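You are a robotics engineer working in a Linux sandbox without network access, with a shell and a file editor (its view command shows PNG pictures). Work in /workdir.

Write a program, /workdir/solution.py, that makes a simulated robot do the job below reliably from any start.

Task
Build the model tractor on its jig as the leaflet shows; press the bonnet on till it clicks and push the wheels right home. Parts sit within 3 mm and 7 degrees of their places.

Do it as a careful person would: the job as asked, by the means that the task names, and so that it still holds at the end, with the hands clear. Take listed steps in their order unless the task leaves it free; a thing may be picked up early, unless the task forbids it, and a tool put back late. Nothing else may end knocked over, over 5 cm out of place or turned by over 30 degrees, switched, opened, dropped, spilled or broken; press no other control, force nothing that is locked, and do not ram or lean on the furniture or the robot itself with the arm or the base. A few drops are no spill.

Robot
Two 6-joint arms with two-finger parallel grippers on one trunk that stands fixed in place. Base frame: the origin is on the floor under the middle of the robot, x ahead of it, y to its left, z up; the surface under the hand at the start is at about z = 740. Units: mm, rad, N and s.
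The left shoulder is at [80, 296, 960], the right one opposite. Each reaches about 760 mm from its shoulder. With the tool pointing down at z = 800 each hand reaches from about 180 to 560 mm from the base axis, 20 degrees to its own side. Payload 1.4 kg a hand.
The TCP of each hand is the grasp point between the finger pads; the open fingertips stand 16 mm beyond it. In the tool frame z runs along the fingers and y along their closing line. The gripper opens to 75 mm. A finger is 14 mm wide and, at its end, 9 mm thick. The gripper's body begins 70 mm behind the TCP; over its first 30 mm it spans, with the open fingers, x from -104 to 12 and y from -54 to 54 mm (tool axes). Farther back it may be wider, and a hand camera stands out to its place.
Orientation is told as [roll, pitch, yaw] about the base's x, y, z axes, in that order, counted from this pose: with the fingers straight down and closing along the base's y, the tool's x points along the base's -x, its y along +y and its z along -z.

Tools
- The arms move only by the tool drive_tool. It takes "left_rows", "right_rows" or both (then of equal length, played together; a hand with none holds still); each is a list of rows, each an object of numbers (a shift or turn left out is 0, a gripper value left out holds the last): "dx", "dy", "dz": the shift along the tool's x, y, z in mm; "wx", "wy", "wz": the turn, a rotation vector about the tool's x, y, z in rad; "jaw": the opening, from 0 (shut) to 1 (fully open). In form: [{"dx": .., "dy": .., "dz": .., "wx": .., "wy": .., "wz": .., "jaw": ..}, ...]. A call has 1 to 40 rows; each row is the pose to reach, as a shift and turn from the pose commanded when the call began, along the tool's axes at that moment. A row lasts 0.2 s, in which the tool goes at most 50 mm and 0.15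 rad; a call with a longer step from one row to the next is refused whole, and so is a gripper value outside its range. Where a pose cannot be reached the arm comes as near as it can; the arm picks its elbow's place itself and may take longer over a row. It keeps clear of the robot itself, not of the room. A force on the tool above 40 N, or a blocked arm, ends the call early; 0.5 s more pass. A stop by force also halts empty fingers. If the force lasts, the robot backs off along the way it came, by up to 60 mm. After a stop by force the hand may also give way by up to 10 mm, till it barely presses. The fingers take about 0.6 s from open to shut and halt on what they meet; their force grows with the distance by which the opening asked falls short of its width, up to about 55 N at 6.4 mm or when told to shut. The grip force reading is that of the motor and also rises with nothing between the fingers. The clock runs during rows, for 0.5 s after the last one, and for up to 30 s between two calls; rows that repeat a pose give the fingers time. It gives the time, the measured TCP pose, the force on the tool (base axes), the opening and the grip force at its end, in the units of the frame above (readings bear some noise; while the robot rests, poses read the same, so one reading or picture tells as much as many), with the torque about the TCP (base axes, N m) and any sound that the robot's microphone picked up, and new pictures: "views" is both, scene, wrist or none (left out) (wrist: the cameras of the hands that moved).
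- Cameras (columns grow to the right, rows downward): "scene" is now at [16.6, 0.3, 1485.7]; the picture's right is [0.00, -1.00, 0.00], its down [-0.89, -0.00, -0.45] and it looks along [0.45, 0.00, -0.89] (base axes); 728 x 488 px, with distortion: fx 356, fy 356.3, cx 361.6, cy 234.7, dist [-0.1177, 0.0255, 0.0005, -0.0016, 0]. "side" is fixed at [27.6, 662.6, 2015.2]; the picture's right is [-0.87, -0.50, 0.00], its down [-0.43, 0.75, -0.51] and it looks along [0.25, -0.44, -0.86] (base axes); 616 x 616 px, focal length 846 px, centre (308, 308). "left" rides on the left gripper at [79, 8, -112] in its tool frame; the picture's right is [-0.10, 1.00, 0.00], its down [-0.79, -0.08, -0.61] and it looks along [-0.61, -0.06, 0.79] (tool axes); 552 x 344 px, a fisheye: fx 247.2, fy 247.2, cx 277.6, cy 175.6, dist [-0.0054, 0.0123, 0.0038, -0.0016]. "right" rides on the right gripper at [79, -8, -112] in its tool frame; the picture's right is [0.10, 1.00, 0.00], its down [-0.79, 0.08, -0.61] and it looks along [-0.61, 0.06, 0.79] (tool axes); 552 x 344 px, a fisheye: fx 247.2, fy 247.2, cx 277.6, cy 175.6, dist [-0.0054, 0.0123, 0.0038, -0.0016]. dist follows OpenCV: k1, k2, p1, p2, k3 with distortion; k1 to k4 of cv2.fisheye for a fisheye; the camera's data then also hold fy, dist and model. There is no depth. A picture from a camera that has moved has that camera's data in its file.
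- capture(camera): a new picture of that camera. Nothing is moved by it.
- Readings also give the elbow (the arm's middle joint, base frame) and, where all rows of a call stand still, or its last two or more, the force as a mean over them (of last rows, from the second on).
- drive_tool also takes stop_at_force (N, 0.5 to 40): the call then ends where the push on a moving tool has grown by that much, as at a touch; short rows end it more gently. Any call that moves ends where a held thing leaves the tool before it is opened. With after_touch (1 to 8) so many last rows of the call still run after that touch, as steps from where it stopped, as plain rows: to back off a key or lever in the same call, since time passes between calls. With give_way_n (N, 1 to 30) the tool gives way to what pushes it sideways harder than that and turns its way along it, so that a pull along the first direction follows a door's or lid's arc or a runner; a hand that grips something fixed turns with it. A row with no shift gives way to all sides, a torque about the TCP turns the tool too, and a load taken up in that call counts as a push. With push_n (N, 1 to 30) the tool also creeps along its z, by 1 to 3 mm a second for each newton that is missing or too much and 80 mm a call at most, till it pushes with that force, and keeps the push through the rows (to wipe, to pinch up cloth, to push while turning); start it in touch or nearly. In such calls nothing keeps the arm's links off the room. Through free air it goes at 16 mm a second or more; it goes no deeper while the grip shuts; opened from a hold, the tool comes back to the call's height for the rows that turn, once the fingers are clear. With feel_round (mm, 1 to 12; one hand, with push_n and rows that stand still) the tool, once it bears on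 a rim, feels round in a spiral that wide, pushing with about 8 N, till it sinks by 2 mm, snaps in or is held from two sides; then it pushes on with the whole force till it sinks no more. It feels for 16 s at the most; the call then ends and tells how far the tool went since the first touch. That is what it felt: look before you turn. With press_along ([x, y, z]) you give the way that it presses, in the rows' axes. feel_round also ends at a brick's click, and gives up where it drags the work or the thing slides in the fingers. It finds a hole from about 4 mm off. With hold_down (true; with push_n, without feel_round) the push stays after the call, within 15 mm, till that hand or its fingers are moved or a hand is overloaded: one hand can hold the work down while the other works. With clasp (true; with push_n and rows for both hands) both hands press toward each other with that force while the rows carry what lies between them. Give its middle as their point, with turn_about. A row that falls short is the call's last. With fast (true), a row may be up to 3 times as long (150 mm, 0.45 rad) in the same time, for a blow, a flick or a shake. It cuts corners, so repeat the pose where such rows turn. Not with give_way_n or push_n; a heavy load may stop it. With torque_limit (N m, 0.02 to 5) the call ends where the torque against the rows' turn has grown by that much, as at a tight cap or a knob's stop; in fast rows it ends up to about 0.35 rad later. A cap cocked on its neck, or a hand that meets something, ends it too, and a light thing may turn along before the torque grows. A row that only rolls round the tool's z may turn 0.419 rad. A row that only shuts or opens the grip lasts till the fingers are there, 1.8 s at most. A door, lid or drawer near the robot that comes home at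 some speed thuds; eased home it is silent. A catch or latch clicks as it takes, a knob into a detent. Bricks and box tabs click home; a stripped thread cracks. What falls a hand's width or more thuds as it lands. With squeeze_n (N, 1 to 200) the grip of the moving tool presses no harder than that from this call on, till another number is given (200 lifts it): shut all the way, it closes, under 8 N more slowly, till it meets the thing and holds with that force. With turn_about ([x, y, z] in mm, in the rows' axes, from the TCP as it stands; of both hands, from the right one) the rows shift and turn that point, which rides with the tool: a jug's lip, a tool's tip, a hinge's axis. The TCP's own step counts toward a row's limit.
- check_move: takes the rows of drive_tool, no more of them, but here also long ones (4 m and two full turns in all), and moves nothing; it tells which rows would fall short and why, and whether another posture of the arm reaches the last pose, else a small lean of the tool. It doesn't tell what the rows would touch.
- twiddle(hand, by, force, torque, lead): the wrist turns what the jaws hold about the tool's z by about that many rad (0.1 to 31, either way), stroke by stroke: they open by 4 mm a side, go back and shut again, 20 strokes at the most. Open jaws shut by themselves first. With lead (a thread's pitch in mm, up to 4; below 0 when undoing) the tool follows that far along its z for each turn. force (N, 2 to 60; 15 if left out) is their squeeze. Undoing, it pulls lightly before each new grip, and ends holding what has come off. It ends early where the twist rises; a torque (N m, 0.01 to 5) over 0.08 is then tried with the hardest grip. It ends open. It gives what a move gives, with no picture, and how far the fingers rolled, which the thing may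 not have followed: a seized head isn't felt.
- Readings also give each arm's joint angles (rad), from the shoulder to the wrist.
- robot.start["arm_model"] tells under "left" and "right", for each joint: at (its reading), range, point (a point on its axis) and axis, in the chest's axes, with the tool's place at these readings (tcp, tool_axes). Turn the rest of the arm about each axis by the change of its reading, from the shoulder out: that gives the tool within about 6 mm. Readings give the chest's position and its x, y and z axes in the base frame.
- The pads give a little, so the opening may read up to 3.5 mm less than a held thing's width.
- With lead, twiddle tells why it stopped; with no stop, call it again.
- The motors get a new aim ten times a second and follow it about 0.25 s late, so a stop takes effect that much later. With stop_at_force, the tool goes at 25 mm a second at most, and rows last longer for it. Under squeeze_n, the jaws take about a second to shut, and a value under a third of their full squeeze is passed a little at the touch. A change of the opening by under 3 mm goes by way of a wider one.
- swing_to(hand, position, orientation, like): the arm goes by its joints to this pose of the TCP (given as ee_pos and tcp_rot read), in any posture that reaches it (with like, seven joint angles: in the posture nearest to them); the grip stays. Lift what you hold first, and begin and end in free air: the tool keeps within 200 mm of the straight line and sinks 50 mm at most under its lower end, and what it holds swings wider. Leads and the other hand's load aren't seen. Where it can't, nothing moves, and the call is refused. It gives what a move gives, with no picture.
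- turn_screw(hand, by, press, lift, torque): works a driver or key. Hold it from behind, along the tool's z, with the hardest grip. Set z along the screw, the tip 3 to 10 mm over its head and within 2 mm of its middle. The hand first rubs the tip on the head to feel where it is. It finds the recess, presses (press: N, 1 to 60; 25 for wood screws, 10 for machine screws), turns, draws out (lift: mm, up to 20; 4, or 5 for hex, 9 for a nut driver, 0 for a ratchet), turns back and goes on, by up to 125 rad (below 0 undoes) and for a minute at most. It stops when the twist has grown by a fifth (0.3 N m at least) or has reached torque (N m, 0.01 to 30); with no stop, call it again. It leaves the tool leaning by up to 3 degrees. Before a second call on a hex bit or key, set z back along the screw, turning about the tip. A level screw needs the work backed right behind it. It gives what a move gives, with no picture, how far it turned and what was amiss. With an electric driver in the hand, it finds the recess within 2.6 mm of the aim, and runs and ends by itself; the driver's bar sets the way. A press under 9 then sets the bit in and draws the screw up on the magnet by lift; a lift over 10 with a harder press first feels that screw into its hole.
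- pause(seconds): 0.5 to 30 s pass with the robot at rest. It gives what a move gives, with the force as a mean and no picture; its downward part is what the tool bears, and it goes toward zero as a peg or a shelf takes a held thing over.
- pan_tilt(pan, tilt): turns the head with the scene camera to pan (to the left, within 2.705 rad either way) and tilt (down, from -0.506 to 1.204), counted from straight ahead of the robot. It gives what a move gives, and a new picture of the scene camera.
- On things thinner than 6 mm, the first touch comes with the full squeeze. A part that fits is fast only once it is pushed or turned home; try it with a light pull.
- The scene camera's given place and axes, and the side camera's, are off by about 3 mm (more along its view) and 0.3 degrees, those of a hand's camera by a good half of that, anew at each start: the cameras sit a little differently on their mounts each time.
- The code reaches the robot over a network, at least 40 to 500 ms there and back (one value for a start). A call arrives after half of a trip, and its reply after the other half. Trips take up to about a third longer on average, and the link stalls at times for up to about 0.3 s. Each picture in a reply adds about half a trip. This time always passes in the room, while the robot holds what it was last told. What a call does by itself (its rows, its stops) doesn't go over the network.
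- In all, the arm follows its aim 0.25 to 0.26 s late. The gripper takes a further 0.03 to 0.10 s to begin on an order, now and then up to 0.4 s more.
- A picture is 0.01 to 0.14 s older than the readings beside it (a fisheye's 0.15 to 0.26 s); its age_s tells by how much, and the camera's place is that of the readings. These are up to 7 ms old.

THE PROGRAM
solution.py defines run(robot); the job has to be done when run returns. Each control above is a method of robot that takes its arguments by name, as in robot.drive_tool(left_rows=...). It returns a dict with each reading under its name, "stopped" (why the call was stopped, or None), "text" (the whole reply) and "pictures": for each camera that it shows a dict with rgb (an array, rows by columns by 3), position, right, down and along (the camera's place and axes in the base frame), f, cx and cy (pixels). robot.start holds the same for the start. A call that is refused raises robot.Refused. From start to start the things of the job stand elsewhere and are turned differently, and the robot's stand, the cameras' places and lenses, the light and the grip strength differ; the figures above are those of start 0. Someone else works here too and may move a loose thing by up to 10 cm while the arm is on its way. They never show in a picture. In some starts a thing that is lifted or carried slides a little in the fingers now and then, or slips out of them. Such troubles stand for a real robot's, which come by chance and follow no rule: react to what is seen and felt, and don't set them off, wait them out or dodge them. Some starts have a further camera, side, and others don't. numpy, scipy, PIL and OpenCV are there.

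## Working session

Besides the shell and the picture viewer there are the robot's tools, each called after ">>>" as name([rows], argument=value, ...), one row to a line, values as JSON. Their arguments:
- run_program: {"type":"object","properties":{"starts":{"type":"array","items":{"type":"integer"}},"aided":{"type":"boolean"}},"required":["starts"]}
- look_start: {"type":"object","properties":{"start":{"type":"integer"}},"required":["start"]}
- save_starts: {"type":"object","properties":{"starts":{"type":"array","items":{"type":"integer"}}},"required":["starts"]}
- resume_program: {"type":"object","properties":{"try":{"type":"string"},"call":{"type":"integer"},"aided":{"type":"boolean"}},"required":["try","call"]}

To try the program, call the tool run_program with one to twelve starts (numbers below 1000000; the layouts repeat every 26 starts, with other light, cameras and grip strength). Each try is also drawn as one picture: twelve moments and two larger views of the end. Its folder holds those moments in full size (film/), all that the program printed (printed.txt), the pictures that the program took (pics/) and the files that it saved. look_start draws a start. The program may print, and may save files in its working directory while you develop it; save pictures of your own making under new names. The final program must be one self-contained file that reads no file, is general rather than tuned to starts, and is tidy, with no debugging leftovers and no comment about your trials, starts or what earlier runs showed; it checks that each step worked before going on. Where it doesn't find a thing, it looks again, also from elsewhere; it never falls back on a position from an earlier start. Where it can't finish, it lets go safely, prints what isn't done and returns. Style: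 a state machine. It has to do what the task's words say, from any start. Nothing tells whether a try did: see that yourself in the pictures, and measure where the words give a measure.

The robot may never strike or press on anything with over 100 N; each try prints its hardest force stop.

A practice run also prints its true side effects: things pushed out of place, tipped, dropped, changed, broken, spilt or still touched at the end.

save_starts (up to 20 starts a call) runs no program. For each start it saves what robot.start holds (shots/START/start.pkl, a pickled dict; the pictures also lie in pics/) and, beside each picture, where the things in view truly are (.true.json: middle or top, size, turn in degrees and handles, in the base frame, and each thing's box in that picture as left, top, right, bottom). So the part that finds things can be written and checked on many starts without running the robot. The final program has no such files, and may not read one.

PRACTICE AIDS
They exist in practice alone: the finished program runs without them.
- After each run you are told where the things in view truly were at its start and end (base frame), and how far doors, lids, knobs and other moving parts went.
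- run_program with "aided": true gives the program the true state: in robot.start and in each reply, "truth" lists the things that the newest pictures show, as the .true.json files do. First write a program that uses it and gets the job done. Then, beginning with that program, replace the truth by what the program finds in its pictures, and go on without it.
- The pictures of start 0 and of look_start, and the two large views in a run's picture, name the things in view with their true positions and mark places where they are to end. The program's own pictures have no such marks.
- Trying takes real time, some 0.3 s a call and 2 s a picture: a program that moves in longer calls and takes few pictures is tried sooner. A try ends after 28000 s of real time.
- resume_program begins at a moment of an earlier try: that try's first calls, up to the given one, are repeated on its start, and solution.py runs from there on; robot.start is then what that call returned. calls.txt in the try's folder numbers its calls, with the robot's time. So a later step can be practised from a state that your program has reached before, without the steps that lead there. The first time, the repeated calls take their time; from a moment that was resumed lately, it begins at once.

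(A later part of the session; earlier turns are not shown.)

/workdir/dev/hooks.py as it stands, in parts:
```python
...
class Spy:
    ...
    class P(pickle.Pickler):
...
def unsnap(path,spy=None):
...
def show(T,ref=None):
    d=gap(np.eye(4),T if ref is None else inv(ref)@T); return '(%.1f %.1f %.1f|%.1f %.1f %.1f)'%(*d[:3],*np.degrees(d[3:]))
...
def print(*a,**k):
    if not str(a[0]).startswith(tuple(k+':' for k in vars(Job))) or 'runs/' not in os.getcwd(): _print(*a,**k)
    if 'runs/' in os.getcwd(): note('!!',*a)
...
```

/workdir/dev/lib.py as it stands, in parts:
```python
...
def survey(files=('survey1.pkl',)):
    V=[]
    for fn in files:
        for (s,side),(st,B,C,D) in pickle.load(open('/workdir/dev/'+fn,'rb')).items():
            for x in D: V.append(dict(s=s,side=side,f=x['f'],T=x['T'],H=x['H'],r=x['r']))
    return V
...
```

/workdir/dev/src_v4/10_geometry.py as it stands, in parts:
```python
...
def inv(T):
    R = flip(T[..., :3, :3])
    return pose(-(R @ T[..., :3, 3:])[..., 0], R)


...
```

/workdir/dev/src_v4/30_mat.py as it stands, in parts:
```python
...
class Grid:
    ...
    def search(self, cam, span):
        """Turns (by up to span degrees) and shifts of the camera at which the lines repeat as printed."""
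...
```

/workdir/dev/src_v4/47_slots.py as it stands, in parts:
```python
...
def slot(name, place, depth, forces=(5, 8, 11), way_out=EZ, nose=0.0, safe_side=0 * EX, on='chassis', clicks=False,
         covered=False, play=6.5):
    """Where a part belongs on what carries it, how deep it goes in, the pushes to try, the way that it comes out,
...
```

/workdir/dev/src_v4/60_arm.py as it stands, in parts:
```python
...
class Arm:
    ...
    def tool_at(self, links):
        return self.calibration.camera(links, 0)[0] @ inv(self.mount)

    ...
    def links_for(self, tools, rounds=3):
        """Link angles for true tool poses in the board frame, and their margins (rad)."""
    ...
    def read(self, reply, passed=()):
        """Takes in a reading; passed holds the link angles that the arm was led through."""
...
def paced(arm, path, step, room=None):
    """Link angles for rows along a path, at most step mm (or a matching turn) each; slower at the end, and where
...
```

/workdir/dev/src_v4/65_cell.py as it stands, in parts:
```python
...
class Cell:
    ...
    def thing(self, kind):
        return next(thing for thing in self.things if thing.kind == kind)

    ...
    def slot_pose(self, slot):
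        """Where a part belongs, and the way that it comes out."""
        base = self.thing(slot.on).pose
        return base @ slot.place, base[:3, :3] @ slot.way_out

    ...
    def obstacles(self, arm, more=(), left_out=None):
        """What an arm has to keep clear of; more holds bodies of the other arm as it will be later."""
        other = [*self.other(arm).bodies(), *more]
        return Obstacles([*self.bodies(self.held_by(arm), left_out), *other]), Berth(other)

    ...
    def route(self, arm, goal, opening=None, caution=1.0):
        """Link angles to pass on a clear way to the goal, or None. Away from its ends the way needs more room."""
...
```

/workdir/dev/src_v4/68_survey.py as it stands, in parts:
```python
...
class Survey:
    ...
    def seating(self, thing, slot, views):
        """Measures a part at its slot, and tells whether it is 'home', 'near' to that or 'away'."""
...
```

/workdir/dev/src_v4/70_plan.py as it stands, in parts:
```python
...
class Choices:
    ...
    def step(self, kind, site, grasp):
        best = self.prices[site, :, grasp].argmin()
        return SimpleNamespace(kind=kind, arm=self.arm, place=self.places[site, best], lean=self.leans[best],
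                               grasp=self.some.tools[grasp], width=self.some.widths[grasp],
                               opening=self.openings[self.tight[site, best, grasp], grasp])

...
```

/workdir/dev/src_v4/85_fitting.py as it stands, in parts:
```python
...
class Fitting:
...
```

>>> run_program(starts=[361,379,384,387,347,352,354,357,359,367,371,372])

```text
start 361: the program ran to its end; ended at 1563 s after 764 calls; force stops 0; side effects: none; picture: runs/051_start361/film.png
truly, at the start (base frame, mm): engine block middle [552.0, 129.0, 765.0], turned -104.0 degrees; radiator middle [487.0, 156.0, 770.0], turned 110.0 degrees; exhaust stack middle [475.0, 60.0, 776.0], turned -90.0 degrees; steering wheel middle [436.0, 231.0, 746.0], turned 25.0 degrees; tractor seat middle [331.0, 195.0, 769.0], turned 25.0 degrees; mudguard middle [619.0, 22.0, 752.0], turned -53.0 degrees; big rear wheel middle [340.0, -290.0, 791.0], turned -90.0 degrees; small front wheel middle [555.0, -235.0, 774.0], turned -90.0 degrees; mudguard middle [556.0, -174.0, 759.0], turned 37.0 degrees; big rear wheel middle [440.0, -350.0, 791.0], turned -90.0 degrees; small front wheel middle [555.0, -330.0, 774.0], turned -90.0 degrees; bonnet middle [405.0, 106.0, 766.0], turned -90.0 degrees; tractor chassis middle [420.0, -100.0, 816.0], turned -90.0 degrees; tractor kit board middle [455.0, -100.0, 769.0], turned -90.0 degrees
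truly, at the end (base frame, mm): engine block middle [420.0, -60.0, 811.0], turned -90.0 degrees; radiator middle [420.0, -19.0, 816.0], turned 90.0 degrees; exhaust stack middle [421.0, -38.0, 870.0], turned 41.0 degrees; steering wheel middle [420.0, -116.0, 850.0], turned 32.0 degrees; tractor seat middle [420.0, -156.0, 833.0], turned -90.0 degrees; mudguard middle [383.0, -155.0, 829.0], turned 90.0 degrees; big rear wheel middle [373.0, -155.0, 800.0], turned -90.0 degrees; small front wheel middle [379.0, -30.0, 782.0], turned -90.0 degrees; mudguard middle [457.0, -154.0, 829.0], turned -90.0 degrees; big rear wheel middle [467.0, -155.0, 800.0], turned -90.0 degrees; small front wheel middle [461.0, -30.0, 782.0], turned -90.0 degrees; bonnet middle [420.0, -55.0, 838.0], turned -90.0 degrees; tractor chassis middle [420.0, -100.0, 816.0], turned -90.0 degrees
the tractor is built

start 379: the program ran to its end; ended at 1401 s after 700 calls; force stops 0; side effects: none; picture: runs/051_start379/film.png
truly, at the start (base frame, mm): engine block middle [328.0, 305.0, 755.0], turned 91.0 degrees; radiator middle [522.0, 346.0, 770.0], turned -35.0 degrees; exhaust stack middle [525.0, 210.0, 776.0], turned -90.0 degrees; steering wheel middle [476.0, 368.0, 747.0], turned 164.0 degrees; tractor seat middle [571.0, 290.0, 769.0], turned -178.0 degrees; mudguard middle [593.0, 102.0, 759.0], turned 88.0 degrees; big rear wheel middle [390.0, -140.0, 791.0], turned -90.0 degrees; small front wheel middle [605.0, -85.0, 774.0], turned -90.0 degrees; mudguard middle [526.0, -91.0, 759.0], turned 42.0 degrees; big rear wheel middle [490.0, -200.0, 791.0], turned -90.0 degrees; small front wheel middle [605.0, -180.0, 774.0], turned -90.0 degrees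; bonnet middle [455.0, 256.0, 766.0], turned -90.0 degrees
truly, at the end (base frame, mm): engine block middle [471.0, 90.0, 811.0], turned -90.0 degrees; radiator middle [470.0, 131.0, 816.0], turned -90.0 degrees; exhaust stack middle [471.0, 113.0, 870.0], turned -146.0 degrees; steering wheel middle [471.0, 35.0, 850.0], turned 153.0 degrees; tractor seat middle [471.0, -6.0, 833.0], turned -90.0 degrees; mudguard middle [434.0, -4.0, 829.0], turned 90.0 degrees; big rear wheel middle [424.0, -5.0, 800.0], turned -90.0 degrees; small front wheel middle [511.0, 121.0, 782.0], turned -90.0 degrees; mudguard middle [508.0, -4.0, 829.0], turned -90.0 degrees; big rear wheel middle [518.0, -4.0, 800.0], turned -90.0 degrees; small front wheel middle [430.0, 120.0, 782.0], turned -90.0 degrees; bonnet middle [470.0, 96.0, 838.0], turned -89.0 degrees
the tractor is built

start 384: the program ran to its end; ended at 1353 s after 664 calls; force stops 0; side effects: tr rear0 on the floor; picture: runs/051_start384/film.png
truly, at the start (base frame, mm): engine block middle [209.0, 17.0, 751.0], turned -77.0 degrees; radiator middle [455.0, 476.0, 760.0], turned 40.0 degrees; exhaust stack middle [425.0, 260.0, 776.0], turned -90.0 degrees; steering wheel middle [512.0, 439.0, 746.0], turned -112.0 degrees; tractor seat middle [263.0, 301.0, 769.0], turned 98.0 degrees; mudguard middle [571.0, -68.0, 758.0], turned 95.0 degrees; big rear wheel middle [290.0, -90.0, 791.0], turned -90.0 degrees; small front wheel middle [505.0, -35.0, 774.0], turned -90.0 degrees; mudguard middle [449.0, -54.0, 759.0], turned -20.0 degrees; big rear wheel middle [390.0, -150.0, 791.0], turned -90.0 degrees; small front wheel middle [505.0, -130.0, 774.0], turned -90.0 degrees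; bonnet middle [347.0, 367.0, 766.0], turned -81.0 degrees; tractor chassis middle [370.0, 100.0, 816.0], turned -90.0 degrees; tractor kit board middle [405.0, 100.0, 769.0], turned -90.0 degrees; tractor leaflet middle [695.0, 100.0, 873.0], turned -90.0 degrees
truly, at the end (base frame, mm): engine block middle [369.0, 140.0, 811.0], turned 90.0 degrees; radiator middle [370.0, 180.0, 816.0], turned -90.0 degrees; exhaust stack middle [369.0, 162.0, 870.0], turned -102.0 degrees; steering wheel middle [370.0, 84.0, 850.0], turned 30.0 degrees; tractor seat middle [369.0, 43.0, 833.0], turned -90.0 degrees; mudguard middle [333.0, 45.0, 829.0], turned 90.0 degrees; big rear wheel middle [-1676.0, 221.0, 11.0], turned -23.0 degrees; small front wheel middle [412.0, 170.0, 782.0], turned -92.0 degrees; mudguard middle [406.0, 45.0, 829.0], turned -90.0 degrees; big rear wheel middle [416.0, 45.0, 800.0], turned -90.0 degrees; small front wheel middle [329.0, 170.0, 782.0], turned 90.0 degrees; bonnet middle [370.0, 145.0, 838.0], turned -91.0 degrees; tractor chassis middle [370.0, 100.0, 816.0], turned -90.0 degrees
the rear wheel has left the left hand
not done: rear wheel, left

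start 387: the program ran to its end; ended at 1830 s after 858 calls; force stops 0; side effects: none; picture: runs/051_start387/film.png
truly, at the start (base frame, mm): engine block middle [552.0, 129.0, 765.0], turned -104.0 degrees; radiator middle [487.0, 156.0, 770.0], turned 110.0 degrees; exhaust stack middle [475.0, 60.0, 776.0], turned -90.0 degrees; steering wheel middle [436.0, 231.0, 746.0], turned 25.0 degrees; tractor seat middle [331.0, 195.0, 769.0], turned 25.0 degrees; mudguard middle [619.0, 22.0, 752.0], turned -53.0 degrees; big rear wheel middle [340.0, -290.0, 791.0], turned -90.0 degrees; small front wheel middle [555.0, -235.0, 774.0], turned -90.0 degrees; mudguard middle [556.0, -174.0, 759.0], turned 37.0 degrees; big rear wheel middle [440.0, -350.0, 791.0], turned -90.0 degrees; small front wheel middle [555.0, -330.0, 774.0], turned -90.0 degrees; bonnet middle [405.0, 106.0, 766.0], turned -90.0 degrees; tractor chassis middle [420.0, -100.0, 816.0], turned -90.0 degrees; tractor kit board middle [455.0, -100.0, 769.0], turned -90.0 degrees
truly, at the end (base frame, mm): engine block middle [420.0, -59.0, 811.0], turned -90.0 degrees; radiator middle [420.0, -18.0, 816.0], turned 90.0 degrees; exhaust stack middle [421.0, -37.0, 870.0], turned -109.0 degrees; steering wheel middle [421.0, -115.0, 850.0], turned 29.0 degrees; tractor seat middle [421.0, -156.0, 833.0], turned -90.0 degrees; mudguard middle [384.0, -155.0, 829.0], turned 90.0 degrees; big rear wheel middle [374.0, -155.0, 800.0], turned -90.0 degrees; small front wheel middle [379.0, -30.0, 782.0], turned -90.0 degrees; mudguard middle [457.0, -154.0, 829.0], turned -90.0 degrees; big rear wheel middle [468.0, -154.0, 800.0], turned -90.0 degrees; small front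 wheel middle [461.0, -29.0, 782.0], turned -90.0 degrees; bonnet middle [420.0, -54.0, 838.0], turned -90.0 degrees; tractor chassis middle [420.0, -99.0, 816.0], turned -90.0 degrees
the tractor is built

start 347: the program ran to its end; ended at 1220 s after 660 calls; force stops 0; side effects: none; picture: runs/051_start347/film.png
truly, at the start (base frame, mm): engine block middle [445.0, 376.0, 761.0], turned 87.0 degrees; radiator middle [540.0, 344.0, 770.0], turned 43.0 degrees; exhaust stack middle [475.0, 210.0, 776.0], turned -90.0 degrees; steering wheel middle [366.0, 399.0, 746.0], turned -40.0 degrees; tractor seat middle [273.0, 244.0, 759.0], turned 97.0 degrees; mudguard middle [449.0, 299.0, 759.0], turned 164.0 degrees; big rear wheel middle [340.0, -140.0, 791.0], turned -90.0 degrees; small front wheel middle [555.0, -85.0, 774.0], turned -90.0 degrees; mudguard middle [554.0, 15.0, 759.0], turned 20.0 degrees; big rear wheel middle [440.0, -200.0, 791.0], turned -90.0 degrees; small front wheel middle [555.0, -180.0, 774.0], turned -90.0 degrees; bonnet middle [355.0, 253.0, 766.0], turned -114.0 degrees; tractor chassis middle [420.0, 50.0, 816.0], turned -90.0 degrees; tractor kit board middle [455.0, 50.0, 769.0], turned -90.0 degrees
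truly, at the end (base frame, mm): engine block middle [420.0, 90.0, 811.0], turned -90.0 degrees; radiator middle [420.0, 132.0, 816.0], turned -90.0 degrees; exhaust stack middle [419.0, 112.0, 870.0], turned 43.0 degrees; steering wheel middle [421.0, 35.0, 850.0], turned -90.0 degrees; tractor seat middle [421.0, -6.0, 833.0], turned -90.0 degrees; mudguard middle [458.0, -4.0, 829.0], turned -90.0 degrees; big rear wheel middle [373.0, -5.0, 800.0], turned -90.0 degrees; small front wheel middle [461.0, 121.0, 782.0], turned -90.0 degrees; mudguard middle [384.0, -5.0, 829.0], turned 90.0 degrees; big rear wheel middle [468.0, -4.0, 800.0], turned -90.0 degrees; small front wheel middle [380.0, 120.0, 782.0], turned -90.0 degrees; bonnet middle [420.0, 96.0, 838.0], turned -90.0 degrees
the tractor is built

start 352: the program ran to its end; ended at 1377 s after 706 calls; force stops 0; side effects: none; picture: runs/051_start352/film.png
truly, at the start (base frame, mm): engine block middle [504.0, 332.0, 761.0], turned 127.0 degrees; radiator middle [408.0, 248.0, 770.0], turned 177.0 degrees; exhaust stack middle [475.0, 160.0, 776.0], turned -90.0 degrees; steering wheel middle [530.0, 246.0, 756.0], turned -151.0 degrees; tractor seat middle [393.0, 335.0, 759.0], turned -148.0 degrees; mudguard middle [531.0, 169.0, 759.0], turned 12.0 degrees; big rear wheel middle [340.0, -190.0, 791.0], turned -90.0 degrees; small front wheel middle [555.0, -135.0, 774.0], turned -90.0 degrees; mudguard middle [307.0, 95.0, 759.0], turned 120.0 degrees; big rear wheel middle [440.0, -250.0, 791.0], turned -90.0 degrees; small front wheel middle [555.0, -230.0, 774.0], turned -90.0 degrees; bonnet middle [394.0, 165.0, 766.0], turned 25.0 degrees; tractor chassis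 middle [420.0, 0.0, 816.0], turned -90.0 degrees; tractor kit board middle [455.0, 0.0, 769.0], turned -90.0 degrees
truly, at the end (base frame, mm): engine block middle [420.0, 40.0, 811.0], turned 90.0 degrees; radiator middle [420.0, 81.0, 816.0], turned 90.0 degrees; exhaust stack middle [421.0, 63.0, 870.0], turned -180.0 degrees; steering wheel middle [421.0, -15.0, 850.0], turned 151.0 degrees; tractor seat middle [421.0, -56.0, 833.0], turned -90.0 degrees; mudguard middle [384.0, -55.0, 829.0], turned 90.0 degrees; big rear wheel middle [374.0, -55.0, 800.0], turned -90.0 degrees; small front wheel middle [461.0, 71.0, 782.0], turned -90.0 degrees; mudguard middle [458.0, -54.0, 829.0], turned -90.0 degrees; big rear wheel middle [468.0, -54.0, 800.0], turned -90.0 degrees; small front wheel middle [379.0, 70.0, 782.0], turned -90.0 degrees; bonnet middle [420.0, 46.0, 838.0], turned -89.0 degrees
the tractor is built

start 354: the program ran to its end; ended at 1623 s after 858 calls; force stops 0; side effects: none; picture: runs/051_start354/film.png
truly, at the start (base frame, mm): engine block middle [314.0, 93.0, 751.0], turned 93.0 degrees; radiator middle [401.0, 291.0, 770.0], turned 135.0 degrees; exhaust stack middle [525.0, 160.0, 776.0], turned -90.0 degrees; steering wheel middle [512.0, 298.0, 756.0], turned -128.0 degrees; tractor seat middle [432.0, 363.0, 759.0], turned 109.0 degrees; mudguard middle [500.0, -149.0, 759.0], turned 165.0 degrees; big rear wheel middle [390.0, -190.0, 791.0], turned -90.0 degrees; small front wheel middle [605.0, -135.0, 774.0], turned -90.0 degrees; mudguard middle [353.0, -8.0, 759.0], turned 0.0 degrees; big rear wheel middle [490.0, -250.0, 791.0], turned -90.0 degrees; small front wheel middle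 [605.0, -230.0, 774.0], turned -90.0 degrees; bonnet middle [455.0, 206.0, 766.0], turned -90.0 degrees; tractor chassis middle [470.0, 0.0, 816.0], turned -90.0 degrees; tractor kit board middle [505.0, 0.0, 769.0], turned -90.0 degrees
truly, at the end (base frame, mm): engine block middle [471.0, 40.0, 811.0], turned -90.0 degrees; radiator middle [471.0, 81.0, 816.0], turned 90.0 degrees; exhaust stack middle [470.0, 62.0, 870.0], turned -90.0 degrees; steering wheel middle [470.0, -16.0, 850.0], turned 148.0 degrees; tractor seat middle [470.0, -56.0, 833.0], turned -90.0 degrees; mudguard middle [433.0, -54.0, 829.0], turned 90.0 degrees; big rear wheel middle [423.0, -54.0, 800.0], turned 90.0 degrees; small front wheel middle [512.0, 70.0, 782.0], turned -90.0 degrees; mudguard middle [506.0, -55.0, 829.0], turned -90.0 degrees; big rear wheel middle [517.0, -55.0, 800.0], turned 90.0 degrees; small front wheel middle [430.0, 71.0, 782.0], turned -90.0 degrees; bonnet middle [471.0, 45.0, 838.0], turned -91.0 degrees
the steering wheel is not right home
the mudguard is not right home
the tractor is built

start 357: the program ran to its end; ended at 1312 s after 702 calls; force stops 0; side effects: none; picture: runs/051_start357/film.png
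truly, at the start (base frame, mm): engine block middle [299.0, 189.0, 765.0], turned 159.0 degrees; radiator middle [333.0, 20.0, 770.0], turned -16.0 degrees; exhaust stack middle [475.0, 110.0, 776.0], turned -90.0 degrees; steering wheel middle [513.0, 190.0, 756.0], turned 12.0 degrees; tractor seat middle [266.0, -11.0, 759.0], turned 146.0 degrees; mudguard middle [499.0, -222.0, 759.0], turned -155.0 degrees; big rear wheel middle [340.0, -240.0, 791.0], turned -90.0 degrees; small front wheel middle [555.0, -185.0, 774.0], turned -90.0 degrees; mudguard middle [539.0, 3.0, 759.0], turned -166.0 degrees; big rear wheel middle [440.0, -300.0, 791.0], turned -90.0 degrees; small front wheel middle [555.0, -280.0, 774.0], turned -90.0 degrees; bonnet middle [405.0, 156.0, 766.0], turned -90.0 degrees
truly, at the end (base frame, mm): engine block middle [420.0, -10.0, 811.0], turned 90.0 degrees; radiator middle [420.0, 31.0, 816.0], turned -90.0 degrees; exhaust stack middle [421.0, 12.0, 870.0], turned -102.0 degrees; steering wheel middle [420.0, -66.0, 850.0], turned -89.0 degrees; tractor seat middle [421.0, -106.0, 833.0], turned -90.0 degrees; mudguard middle [458.0, -104.0, 829.0], turned -90.0 degrees; big rear wheel middle [374.0, -105.0, 800.0], turned -90.0 degrees; small front wheel middle [461.0, 21.0, 782.0], turned -90.0 degrees; mudguard middle [384.0, -105.0, 829.0], turned 90.0 degrees; big rear wheel middle [468.0, -104.0, 800.0], turned -90.0 degrees; small front wheel middle [380.0, 20.0, 782.0], turned -89.0 degrees; bonnet middle [420.0, -5.0, 838.0], turned -90.0 degrees; tractor chassis middle [421.0, -50.0, 816.0], turned -90.0 degrees
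the tractor is built

start 359: the program ran to its end; ended at 1228 s after 683 calls; force stops 0; side effects: none; picture: runs/051_start359/film.png
truly, at the start (base frame, mm): engine block middle [462.0, 203.0, 765.0], turned -102.0 degrees; radiator middle [561.0, 271.0, 770.0], turned -141.0 degrees; exhaust stack middle [425.0, 160.0, 776.0], turned -90.0 degrees; steering wheel middle [392.0, 285.0, 756.0], turned -90.0 degrees; tractor seat middle [552.0, 89.0, 769.0], turned -74.0 degrees; mudguard middle [238.0, 296.0, 757.0], turned -91.0 degrees; big rear wheel middle [290.0, -190.0, 791.0], turned -90.0 degrees; small front wheel middle [505.0, -135.0, 774.0], turned -90.0 degrees; mudguard middle [490.0, 25.0, 759.0], turned -43.0 degrees; big rear wheel middle [390.0, -250.0, 791.0], turned -90.0 degrees; small front wheel middle [505.0, -230.0, 774.0], turned -90.0 degrees; bonnet middle [340.0, 178.0, 766.0], turned 17.0 degrees; tractor chassis middle [370.0, 0.0, 816.0], turned -90.0 degrees; tractor kit board middle [405.0, 0.0, 769.0], turned -90.0 degrees; tractor leaflet middle [703.0, -3.0, 873.0], turned -88.0 degrees
truly, at the end (base frame, mm): engine block middle [371.0, 40.0, 811.0], turned 90.0 degrees; radiator middle [370.0, 81.0, 816.0], turned 90.0 degrees; exhaust stack middle [369.0, 62.0, 870.0], turned -102.0 degrees; steering wheel middle [370.0, -16.0, 850.0], turned 150.0 degrees; tractor seat middle [371.0, -56.0, 833.0], turned -90.0 degrees; mudguard middle [334.0, -55.0, 829.0], turned 90.0 degrees; big rear wheel middle [324.0, -55.0, 800.0], turned -90.0 degrees; small front wheel middle [411.0, 71.0, 782.0], turned -90.0 degrees; mudguard middle [408.0, -54.0, 829.0], turned -90.0 degrees; big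 rear wheel middle [418.0, -54.0, 800.0], turned 90.0 degrees; small front wheel middle [329.0, 70.0, 782.0], turned -90.0 degrees; bonnet middle [370.0, 45.0, 838.0], turned -90.0 degrees
the tractor is built

start 367: the program ran to its end; ended at 1473 s after 690 calls; force stops 0; side effects: none; picture: runs/051_start367/film.png
truly, at the start (base frame, mm): engine block middle [444.0, 208.0, 765.0], turned -52.0 degrees; radiator middle [499.0, 31.0, 770.0], turned -165.0 degrees; exhaust stack middle [425.0, 110.0, 776.0], turned -90.0 degrees; steering wheel middle [330.0, 334.0, 746.0], turned 123.0 degrees; tractor seat middle [288.0, 248.0, 769.0], turned 74.0 degrees; mudguard middle [569.0, 159.0, 758.0], turned 90.0 degrees; big rear wheel middle [290.0, -240.0, 791.0], turned -90.0 degrees; small front wheel middle [505.0, -185.0, 774.0], turned -90.0 degrees; mudguard middle [541.0, -367.0, 757.0], turned 3.0 degrees; big rear wheel middle [390.0, -300.0, 791.0], turned -90.0 degrees; small front wheel middle [505.0, -280.0, 774.0], turned -90.0 degrees; bonnet middle [360.0, 174.0, 766.0], turned -109.0 degrees
truly, at the end (base frame, mm): engine block middle [371.0, -13.0, 811.0], turned -90.0 degrees; radiator middle [371.0, 28.0, 816.0], turned 90.0 degrees; exhaust stack middle [370.0, 9.0, 870.0], turned 12.0 degrees; steering wheel middle [371.0, -69.0, 850.0], turned -87.0 degrees; tractor seat middle [372.0, -109.0, 833.0], turned -90.0 degrees; mudguard middle [335.0, -108.0, 829.0], turned 90.0 degrees; big rear wheel middle [325.0, -108.0, 800.0], turned -90.0 degrees; small front wheel middle [330.0, 17.0, 782.0], turned -90.0 degrees; mudguard middle [409.0, -107.0, 829.0], turned -90.0 degrees; big rear wheel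 middle [419.0, -107.0, 800.0], turned -90.0 degrees; small front wheel middle [412.0, 18.0, 782.0], turned -90.0 degrees; bonnet middle [371.0, -8.0, 838.0], turned -90.0 degrees; tractor chassis middle [372.0, -53.0, 816.0], turned -90.0 degrees
the front wheel is not right home
the tractor is built

start 371: the program ran to its end; ended at 1595 s after 879 calls; force stops 0; side effects: none; picture: runs/051_start371/film.png
truly, at the start (base frame, mm): engine block middle [305.0, -10.0, 765.0], turned -74.0 degrees; radiator middle [559.0, 198.0, 770.0], turned 89.0 degrees; exhaust stack middle [475.0, 60.0, 776.0], turned -90.0 degrees; steering wheel middle [438.0, 254.0, 746.0], turned 173.0 degrees; tractor seat middle [518.0, 97.0, 769.0], turned 144.0 degrees; mudguard middle [553.0, 7.0, 757.0], turned -25.0 degrees; big rear wheel middle [340.0, -290.0, 791.0], turned -90.0 degrees; small front wheel middle [555.0, -235.0, 774.0], turned -90.0 degrees; mudguard middle [308.0, -58.0, 759.0], turned -174.0 degrees; big rear wheel middle [440.0, -350.0, 791.0], turned -90.0 degrees; small front wheel middle [555.0, -330.0, 774.0], turned -90.0 degrees; bonnet middle [405.0, 106.0, 766.0], turned -90.0 degrees
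truly, at the end (base frame, mm): engine block middle [423.0, -60.0, 811.0], turned -90.0 degrees; radiator middle [423.0, -19.0, 816.0], turned 90.0 degrees; exhaust stack middle [422.0, -38.0, 870.0], turned -11.0 degrees; steering wheel middle [423.0, -115.0, 850.0], turned 149.0 degrees; tractor seat middle [423.0, -156.0, 833.0], turned -90.0 degrees; mudguard middle [386.0, -155.0, 829.0], turned 90.0 degrees; big rear wheel middle [376.0, -155.0, 800.0], turned -90.0 degrees; small front wheel middle [465.0, -30.0, 782.0], turned -90.0 degrees; mudguard middle [460.0, -154.0, 829.0], turned -90.0 degrees; big rear wheel middle [470.0, -155.0, 800.0], turned -90.0 degrees; small front wheel middle [382.0, -30.0, 782.0], turned -90.0 degrees; bonnet middle [423.0, -55.0, 838.0], turned -91.0 degrees; tractor chassis middle [423.0, -100.0, 816.0], turned -90.0 degrees
the front wheel is not right home
the bonnet is not right home
the bonnet is not right home
the steering wheel is not right home
the tractor is built

start 372: the program ran to its end; ended at 1497 s after 831 calls; force stops 0; side effects: none; picture: runs/051_start372/film.png
truly, at the start (base frame, mm): engine block middle [511.0, -18.0, 765.0], turned 60.0 degrees; radiator middle [420.0, 295.0, 770.0], turned 170.0 degrees; exhaust stack middle [425.0, 210.0, 776.0], turned -90.0 degrees; steering wheel middle [456.0, 415.0, 746.0], turned 43.0 degrees; tractor seat middle [502.0, 307.0, 769.0], turned -119.0 degrees; mudguard middle [532.0, 211.0, 759.0], turned -177.0 degrees; big rear wheel middle [290.0, -140.0, 791.0], turned -90.0 degrees; small front wheel middle [505.0, -85.0, 774.0], turned -90.0 degrees; mudguard middle [441.0, -213.0, 755.0], turned -91.0 degrees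; big rear wheel middle [390.0, -200.0, 791.0], turned -90.0 degrees; small front wheel middle [505.0, -180.0, 774.0], turned -90.0 degrees; bonnet middle [355.0, 256.0, 766.0], turned -90.0 degrees
truly, at the end (base frame, mm): engine block middle [370.0, 89.0, 811.0], turned 91.0 degrees; radiator middle [458.0, 145.0, 762.0], turned 69.0 degrees; exhaust stack middle [369.0, 111.0, 870.0], turned -123.0 degrees; steering wheel middle [371.0, 33.0, 850.0], turned 27.0 degrees; tractor seat middle [371.0, -7.0, 833.0], turned -89.0 degrees; mudguard middle [408.0, -6.0, 829.0], turned -90.0 degrees; big rear wheel middle [324.0, -6.0, 800.0], turned 91.0 degrees; small front wheel middle [329.0, 119.0, 782.0], turned 91.0 degrees; mudguard middle [335.0, -6.0, 829.0], turned 90.0 degrees; big rear wheel middle [418.0, -5.0, 800.0], turned -89.0 degrees; small front wheel middle [412.0, 120.0, 782.0], turned -89.0 degrees; bonnet middle [370.0, 94.0, 838.0], turned -89.0 degrees
the bonnet is not right home
the bonnet is not right home
the tractor is built
```

```bash
cd /workdir; cp dev/final_v4.py solution.py; for s in 361 379 384 387 347 352 354 357 359 367 371 372; do echo "== $s"; grep '^!!' runs/051_start$s/log.txt | uniq -c | cut -c1-150 | grep -v "is built"; done; echo; grep -v "reach\|board" runs/051_start384/log.txt | cut -c1-190 | awk '/choose rear wheel, left/ && !f {f=1} f' | head -22
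```

```text
== 361
      1 !! examine: the radiator is not where it seemed to be
      1 !! hand_over: the left arm cannot go that way
      1 !! take: the left hand does not get to its place
== 379
      1 !! push_home: the chassis is not where it was
== 384
      1 !! take: the mudguard is not where it was
      1 !! the rear wheel has left the left hand
      1 !! insert: the left hand was stopped in row 12 (left hand): the held thing left the tool; the commanded pose is now the measured one
     15 !! check: no hand can look at the tractor
      1 !! not done: rear wheel, left
== 387
      1 !! examine: the radiator is not where it seemed to be
      1 !! push_home: the left hand was stopped in row 10 (left hand): the arm was blocked; the commanded pose is now the measured one
      1 !! enter: the chassis gives way to the bonnet
      1 !! take: the bonnet is not where it was
      1 !! take: the left hand does not get to its place
== 347
== 352
== 354
      1 !! hand_over: the mudguard is not where it was
      1 !! hand_over: the front wheel is not where it was
      1 !! the steering wheel is not right home
      1 !! the mudguard is not right home
== 357
== 359
== 367
      1 !! examine: the radiator is not where it seemed to be
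      1 !! the front wheel is not right home
      1 !! grip_again: the left hand does not get to its place
== 371
      1 !! the front wheel is not right home
      2 !! the bonnet is not right home
      1 !! the steering wheel is not right home
== 372
      1 !! the bonnet is not right home
      1 !! push_home: the chassis is not where it was
      1 !! the bonnet is not right home

[641] choose rear wheel, left
  plan 0.9 take/left insert/left
[646] take rear wheel, left
  refit (-0.1 0.9 -1.0|0.1 -0.5 -0.6) 0.63 94 pics/699_left.png
  width 21.4 of 20.5 (-0.4 0.6 0.3|-0.1 0.2 0.1)
  grip (0.2 0.7 1.2|-0.2 0.1 -0.3) [57.1 56.6 42.2 57.1] 94 pics/707_left.png
  plan 0.5 insert/left
[657] insert rear wheel, left
   >> 659 stopped in row 12 (left hand): the held thing left the tool; the commanded pose is now the measured one
!! the rear wheel has left the left hand
!! insert: the left hand was stopped in row 12 (left hand): the held thing left the tool; the commanded pose is now the measured one
[659] recover rear wheel, left
[659] check rear wheel, left
!! check: no hand can look at the tractor
[659] recover rear wheel, left
[659] check rear wheel, left
!! check: no hand can look at the tractor
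[659] recover rear wheel, left
[659] check rear wheel, left
!! check: no hand can look at the tractor
[659] recover rear wheel, left
[659] check rear wheel, left
```

```bash
cd /workdir; grep -v "reach\|board" runs/051_start372/log.txt | cut -c1-175 | awk '/choose exhaust/ {exit} NR>8' | grep -v "  grip\|  leaves\|  refit" | head -110
```

```text
    (set_up: cpu 7 real 65)
[36] choose radiator
[37] examine radiator
  identify radiator radiator q0.84 e0.70 (50.3 244.9 0.1|-0.2 -0.1 80.2)
  identify seat seat q0.85 e0.68 (133.1 257.7 0.2|-0.1 -0.4 -29.1)
  plan 0.0 take/left insert/left
[43] take radiator
  width 22.8 of 23.8 (-1.3 -0.5 1.1|0.1 -0.5 0.0)
  finds (-0.7 1.6 1.1|11.1 0.9 -5.7) 0.40 > 0.44 86 1
  plan 0.0 insert/left
[54] insert radiator
[60] enter radiator
  hover [3.8 -1.5 9.9|-0.3 -0.5 0.0] 0.57 0.67 bias [ 3.5 -1.3 -0.7] [-0.2 -0.4  0. ] (0.0 0.0 0.2|0.0 -0.0 -0.1) 2
  peck [0. 0. 0.] -2.8 [-0.2 -0.9 -0. ] [-0.2 -0.9 3.0|-0.0 0.0 -0.0] 0.61 0.65 pics/083_right.png
[68] push_home radiator
  leaning 0.37 0.63 (0.3 -2.5 4.9|-4.5 -0.2 -0.2)
  pressed 5 [-0.3 -0.9 0.5|4.7 0.3 -0.0] 0.63 0.63 [0.3, -0.2, 4.2] base (0.3 -2.5 4.9|-4.5 -0.2 -0.2) pics/087_right.png
[72] release radiator
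  leaning 0.40 0.64 (-0.1 -2.4 4.2|-3.8 -0.2 -0.6)
  seating radiator [0.1 -0.4 -0.2|-0.6 0.3 1.2] 0.72 251 pics/094_right.png
[78] tick_off radiator
[78] choose engine
[83] examine engine
  identify engine engine q0.56 e0.74 (141.3 -67.7 0.3|0.7 -0.4 150.3)
  plan 0.2 take/right insert/right
[89] take engine
  width 20.3 of 21.8 (-0.6 -0.5 -0.3|-0.2 -0.1 0.2)
  plan 0.1 insert/right
[100] insert engine
  leaning 0.45 0.67 (-0.3 -2.7 4.2|-3.9 -0.1 -0.7)
[106] enter engine
  leaning 0.44 0.68 (-0.3 -2.7 4.2|-4.0 -0.1 -0.7)
  hover [1.1 1.7 9.5|0.1 0.2 0.6] 0.48 0.68 bias [ 1.2  0.8 -0.1] [-0.1  0.2  0.4] (-0.3 -2.7 4.2|-4.0 -0.1 -0.7) 2
  leaning 0.42 0.66 (-0.3 -2.7 4.2|-4.0 -0.1 -0.8)
  peck [0. 0. 0.] -1.5 [-0.3  0.  -0. ] [-0.3 0.2 3.2|0.7 0.1 0.2] 0.45 0.66 pics/136_left.png
  leaning 0.41 0.65 (-0.1 -2.6 4.2|-4.0 -0.1 -0.7)
  wiggle -4.3 [ 0.3  0.7 -0. ] 0.49 0.65 (-0.1 -2.6 4.2|-4.0 -0.1 -0.7)
[118] push_home engine
  leaning 0.43 0.66 (-0.3 -3.1 4.2|-4.0 -0.0 -0.8)
  pressed 5 [0.1 0.6 1.4|-0.1 0.1 -0.2] 0.48 0.66 [-5.1, -7.3, -0.9] base (-0.3 -3.1 4.2|-4.0 -0.0 -0.8) pics/145_left.png
  leaning 0.41 0.65 (-0.3 -3.1 4.2|-4.0 -0.1 -0.7)
  pressed 8 [0.0 0.8 0.4|0.6 -0.3 0.1] 0.48 0.65 [-0.4, 0.4, 0.5] base (-0.3 -3.1 4.2|-4.0 -0.1 -0.7) pics/149_left.png
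[126] release engine
  leaning 0.46 0.67 (-0.4 -3.0 4.2|-3.9 -0.0 -0.7)
  seating engine [-0.6 0.6 0.2|0.3 1.7 -0.2] 0.56 144 pics/156_left.png
[132] tick_off engine
[132] choose bonnet
[137] examine bonnet
  identify bonnet bonnet q0.88 e0.70 (-14.9 206.0 0.1|0.0 -0.2 -0.1)
  identify exhaust exhaust q0.34 e0.61 (55.0 159.9 0.2|0.0 -0.1 -0.3)
  plan 0.0 take/left insert/left
[143] take bonnet
  width 36.1 of 36.2 (0.4 -0.3 -0.5|-0.2 0.0 -0.2)
  plan 0.0 insert/left
[152] insert bonnet
  leaning 0.48 0.63 (0.0 -2.9 4.4|-3.8 0.0 -0.5)
[158] enter bonnet
  leaning 0.49 0.60 (-0.1 -2.8 4.4|-3.8 0.0 -0.6)
  hover [1.3 1.9 19.3|-4.1 -0.0 0.2] 0.67 0.49 bias [ 1.3 -1.  -1. ] [-0.2 -0.1  0.2] (0.2 -0.0 0.0|-0.1 -0.1 -0.4) 2
  leaning 0.50 0.61 (-0.1 -2.8 4.3|-3.7 -0.0 -0.6)
  peck [0.5 0.  0. ] -0.7 [ 1.   1.9 -0. ] [1.0 1.9 13.3|-3.3 0.1 -0.3] 0.67 0.50 pics/194_right.png
  leaning 0.48 0.61 (-0.3 -2.4 4.4|-3.4 0.6 -0.5)
  peck [ 0.3  0.3 -0. ] -0.5 [ 0.1 -0.   0. ] [0.2 0.8 13.5|-0.3 -0.7 -0.1] 0.68 0.61 pics/198_right.png
  leaning 0.31 0.58 (-10.5 0.1 6.2|-0.4 14.5 -0.4)
  wiggle -6.4 [ 0.3 -1.5 -0.1] 0.65 0.58 (-10.5 0.1 6.2|-0.4 14.5 -0.4)
[174] push_home bonnet
  leaning 0.22 0.60 (-17.3 -0.0 8.7|0.1 22.0 0.9)
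  pressed 14 [3.2 -2.3 5.1|-3.6 -22.8 0.4] 0.66 0.60 [-1.1, 1.2, 3.6] base (-17.3 -0.0 8.7|0.1 22.0 0.9) pics/207_right.png
  leaning 0.29 0.58 (-16.6 -0.2 7.6|-0.5 18.5 1.1)
  pressed 22 [2.3 -1.1 5.6|-4.9 -19.7 0.3] 0.66 0.58 [-0.4, 0.7, 2.1] base (-16.6 -0.2 7.6|-0.5 18.5 1.1) pics/211_right.png
  leaning 0.24 0.58 (-19.4 0.3 9.2|0.0 22.2 1.2)
  pressed 31 [3.6 0.2 4.5|-3.7 -23.6 -0.7] 0.65 0.58 [-1.8, 1.2, 3.4] base (-19.4 0.3 9.2|0.0 22.2 1.2) pics/215_right.png
[186] release bonnet
  leaning 0.19 0.48 (-17.4 0.2 8.6|0.1 22.8 0.5)
  seating bonnet [0.6 -0.1 5.7|-2.8 -24.4 0.1] 0.71 331 pics/222_right.png
[192] check bonnet
  leaning 0.22 0.61 (-19.5 -0.3 9.2|-0.1 23.5 1.6)
  seating bonnet [2.6 -0.4 5.1|-2.4 -25.5 -0.5] 0.66 391 pics/229_right.png
[198] grip_again bonnet
!! the bonnet is not right home
  width 35.8 of 36.2 (-0.1 -0.6 -1.6|-0.0 0.2 0.1)
[208] push_home bonnet
  leaning 0.21 0.31 (-16.9 -0.3 7.8|0.1 19.8 0.5)
!! push_home: the chassis is not where it was
[214] recover bonnet
  plan 2.2 insert/left
[225] insert bonnet
  leaning 0.22 0.41 (-17.8 0.0 7.5|-0.6 21.2 1.3)
[231] enter bonnet
  leaning 0.23 0.42 (-17.4 -0.1 7.3|-0.7 21.3 0.9)
  hover [7.2 -0.2 14.7|-0.3 -0.0 0.1] 0.66 0.42 bias [ 1.1 -0.5 -3.5] [ 0.1 -0.  -0.3] (-17.4 -0.1 7.3|-0.7 21.3 0.9) 2
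  leaning 0.22 0.41 (-17.6 0.1 7.5|-0.6 21.4 0.9)
  peck [0.5 0.  0. ] -1.8 [ 0.3 -1.2 -0.1] [4.7 -1.1 11.2|-0.0 0.1 -0.2] 0.67 0.41 pics/274_right.png
  leaning 0.23 0.45 (-17.5 -0.3 8.0|-0.6 20.0 0.9)
  wiggle -10.1 [ 1.1 -1.5 -0.4] 0.65 0.45 (-17.5 -0.3 8.0|-0.6 20.0 0.9)
[243] push_home bonnet
  leaning 0.24 0.45 (-17.9 -0.3 7.1|-1.1 19.2 1.6)
  pressed 14 [-0.3 -1.6 1.1|0.2 0.9 -0.6] 0.63 0.45 [-2.0, 1.8, -0.9] base (-17.9 -0.3 7.1|-1.1 19.2 1.6) pics/282_right.png
  leaning 0.24 0.42 (-18.3 -0.2 7.5|-1.1 18.8 1.6)
  pressed 22 [-1.8 -1.6 -3.7|-6.5 0.0 1.7] 0.63 0.42 [-1.5, -0.7, -1.9] base (-18.3 -0.2 7.5|-1.1 18.8 1.6) pics/286_right.png
   >> 253 heard: snap
  leaning 0.24 0.43 (-17.2 -0.1 7.2|-1.1 18.4 1.8)
  pressed 31 [-2.3 -0.1 0.3|-0.7 1.3 -0.0] 0.63 0.43 [2.2, -0.4, 2.0] base (-17.2 -0.1 7.2|-1.1 18.4 1.8) pics/291_right.png
[255] release bonnet
   >> 257 heard: pop
  leaning 0.18 0.42 (-17.1 -0.1 7.7|-0.9 22.3 1.3)
  seating bonnet [-2.1 1.7 -1.3|-2.5 2.6 -0.5] 0.42 320 pics/297_right.png
[261] check bonnet
  leaning 0.20 0.33 (-17.5 -0.2 7.4|-0.5 21.3 0.6)
  seating bonnet [5.2 3.6 -0.3|-5.8 23.9 3.9] 0.37 331 pics/303_right.png
```

```bash
cd /workdir; python3 - <<'E'
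import glob,re
n=t=0
for f in sorted(glob.glob('/workdir/runs/04[3-9]_*/log.txt')+glob.glob('/workdir/runs/05*/log.txt')):
    L=open(f).read().split('\n'); run=f.split('/')[3]; st=''; rad=None; seq=[]
    for i,l in enumerate(L):
        if l.startswith('['): st=l
        m=re.search(r'\((\S+) (\S+) (\S+)\|(\S+) (\S+) (\S+)\)',l)
        if 'push_home radiator' in st and 'pressed' in l and rad is None: rad=float(m.group(4)); n+=1; t+=abs(rad)>1.5
        if 'bonnet' in st and ('wiggle' in l or 'pressed' in l) and m: seq.append(('w' if 'wiggle' in l else 'p'+l.split()[1],float(m.group(5))))
        if 'bonnet' in st and l.startswith('!!') : seq.append((l[3:30],0))
        if 'left the tool' in l and '>>' in l and 'DROPPED' not in ''.join(L[i-3:i+3]): print('SLIP',run,st,l[:70])
    if any(abs(a)>7 for _,a in seq): print(run,rad,' '.join(f'{k}:{a:.0f}' for k,a in seq)[:230])
print('radiator tips',t,'of',n)
E
grep -h "pressed" -B0 runs/05*/log.txt >/dev/null; python3 - <<'E'
import glob,re
h=[]
for f in sorted(glob.glob('/workdir/runs/05*/log.txt')):
    L=open(f).read().split('\n')
    i=next(i for i,l in enumerate(L) if 'push_home radiator' in l)
    p=[l for l in L[i:i+4] if 'pressed' in l][0]; b=re.findall(r'\[(.*?)\|',L[i-1])
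    h.append((b[0].split()[2] if b else 'w', re.search(r'\[(.*?)\|',p).group(1).split()[2], re.search(r'base \(.*?\|(\S+)',p).group(1)))
print(h)
E
```

```text
SLIP 044_start271 [524] insert front wheel, left    >> 528 stopped in row 13 (left hand): the held thing left the tool;
SLIP 050_start351 [688] insert rear wheel, left    >> 690 heard: thud | stopped in row 21 (right hand): the held thing
051_start372 -4.5 w:14 p14:22 p22:18 p31:22 the bonnet is not right hom:0 push_home: the chassis is n:0 w:20 p14:19 p22:19 p31:18 the bonnet is not right hom:0 p14:0 p22:5
SLIP 051_start384 [657] insert rear wheel, left    >> 659 stopped in row 12 (left hand): the held thing left the tool;
051_start387 -4.4 p14:-0 p22:-0 push_home: the left hand wa:0 w:-13 enter: the chassis gives wa:0 take: the bonnet is not whe:0 p14:-11
radiator tips 34 of 68Traceback (most recent call last):
  File "<stdin>", line 6, in <module>
IndexError: list index out of range
```

```bash
cd /workdir; cat > dev/h10.py <<'E'
exec(open('/workdir/dev/world.py').read())
job,state=unsnap('/workdir/runs/051_start384/snap_0657_insert.pkl')
cell=job.cell; part=job.part; arm=part.hand
f=Fitting(job.hands,part,job.todo[0],job.step.place)
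goal=arm.links_for(f.tool_at(f.slot.depth+f.hover))[0]; way=cell.route(arm,goal)
path=paced(arm,way,32,partial(cell.clearance,arm,obstacles=cell.obstacles(arm),opening=None)); P=(arm.tool_at(path)@part.grip)
print(len(path),'grip',show(inv(part.grip))); print(P[::3,:3,3].T)
job,state=unsnap('/workdir/runs/051_start384/snap_0659_recover.pkl'); print('dropped at',job.part.place[:3,3])
def note(*a): print('    ',*a[1:4],end='')
for run in sorted(glob.glob('/workdir/runs/051_start3[5-7]*'))+sorted(glob.glob('/workdir/runs/050_start33[467]')):
    job,_=unsnap(run+'/snap_*_finish.pkl'); cell=job.cell; print(run[-3:],end='')
    for k in ('radiator','engine'):
        t=cell.thing(k); t.place=cell.slot_pose(t.slot)[0]; job.survey.seating(t,t.slot,cell.views[-3:])
    print()
E
OMP_NUM_THREADS=1 timeout 100 python3 -u dev/h10.py | cut -c1-170
```

```text
11 grip (-0.3 4.8 32.1|76.7 76.9 -63.7)
[[ -81.8  -87.1  -88.1  -91.8]
 [-184.9 -166.8 -106.4  -61.5]
 [  73.7  115.3   73.2   52.7]]
dropped at [-92.4 -57.2  49.9]
352
Traceback (most recent call last):
  File "/workdir/dev/h10.py", line 13, in <module>
    t=cell.thing(k); t.place=cell.slot_pose(t.slot)[0]; job.survey.seating(t,t.slot,cell.views[-3:])
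                                                        ~~~~~~~~~~~~~~~~~~^^^^^^^^^^^^^^^^^^^^^^^^^^
  File "/tmp/_all.py", line 2036, in seating
    note('  seating', slot.name, off(fit.pose, cell.nearest_seat(slot, fit.pose)), '%.2f %.0f' % (fit.share, fit.length), cell.robot.file)
                                                                                                                          ^^^^^^^^^^^^^^^
AttributeError: 'NoneType' object has no attribute 'file'
```

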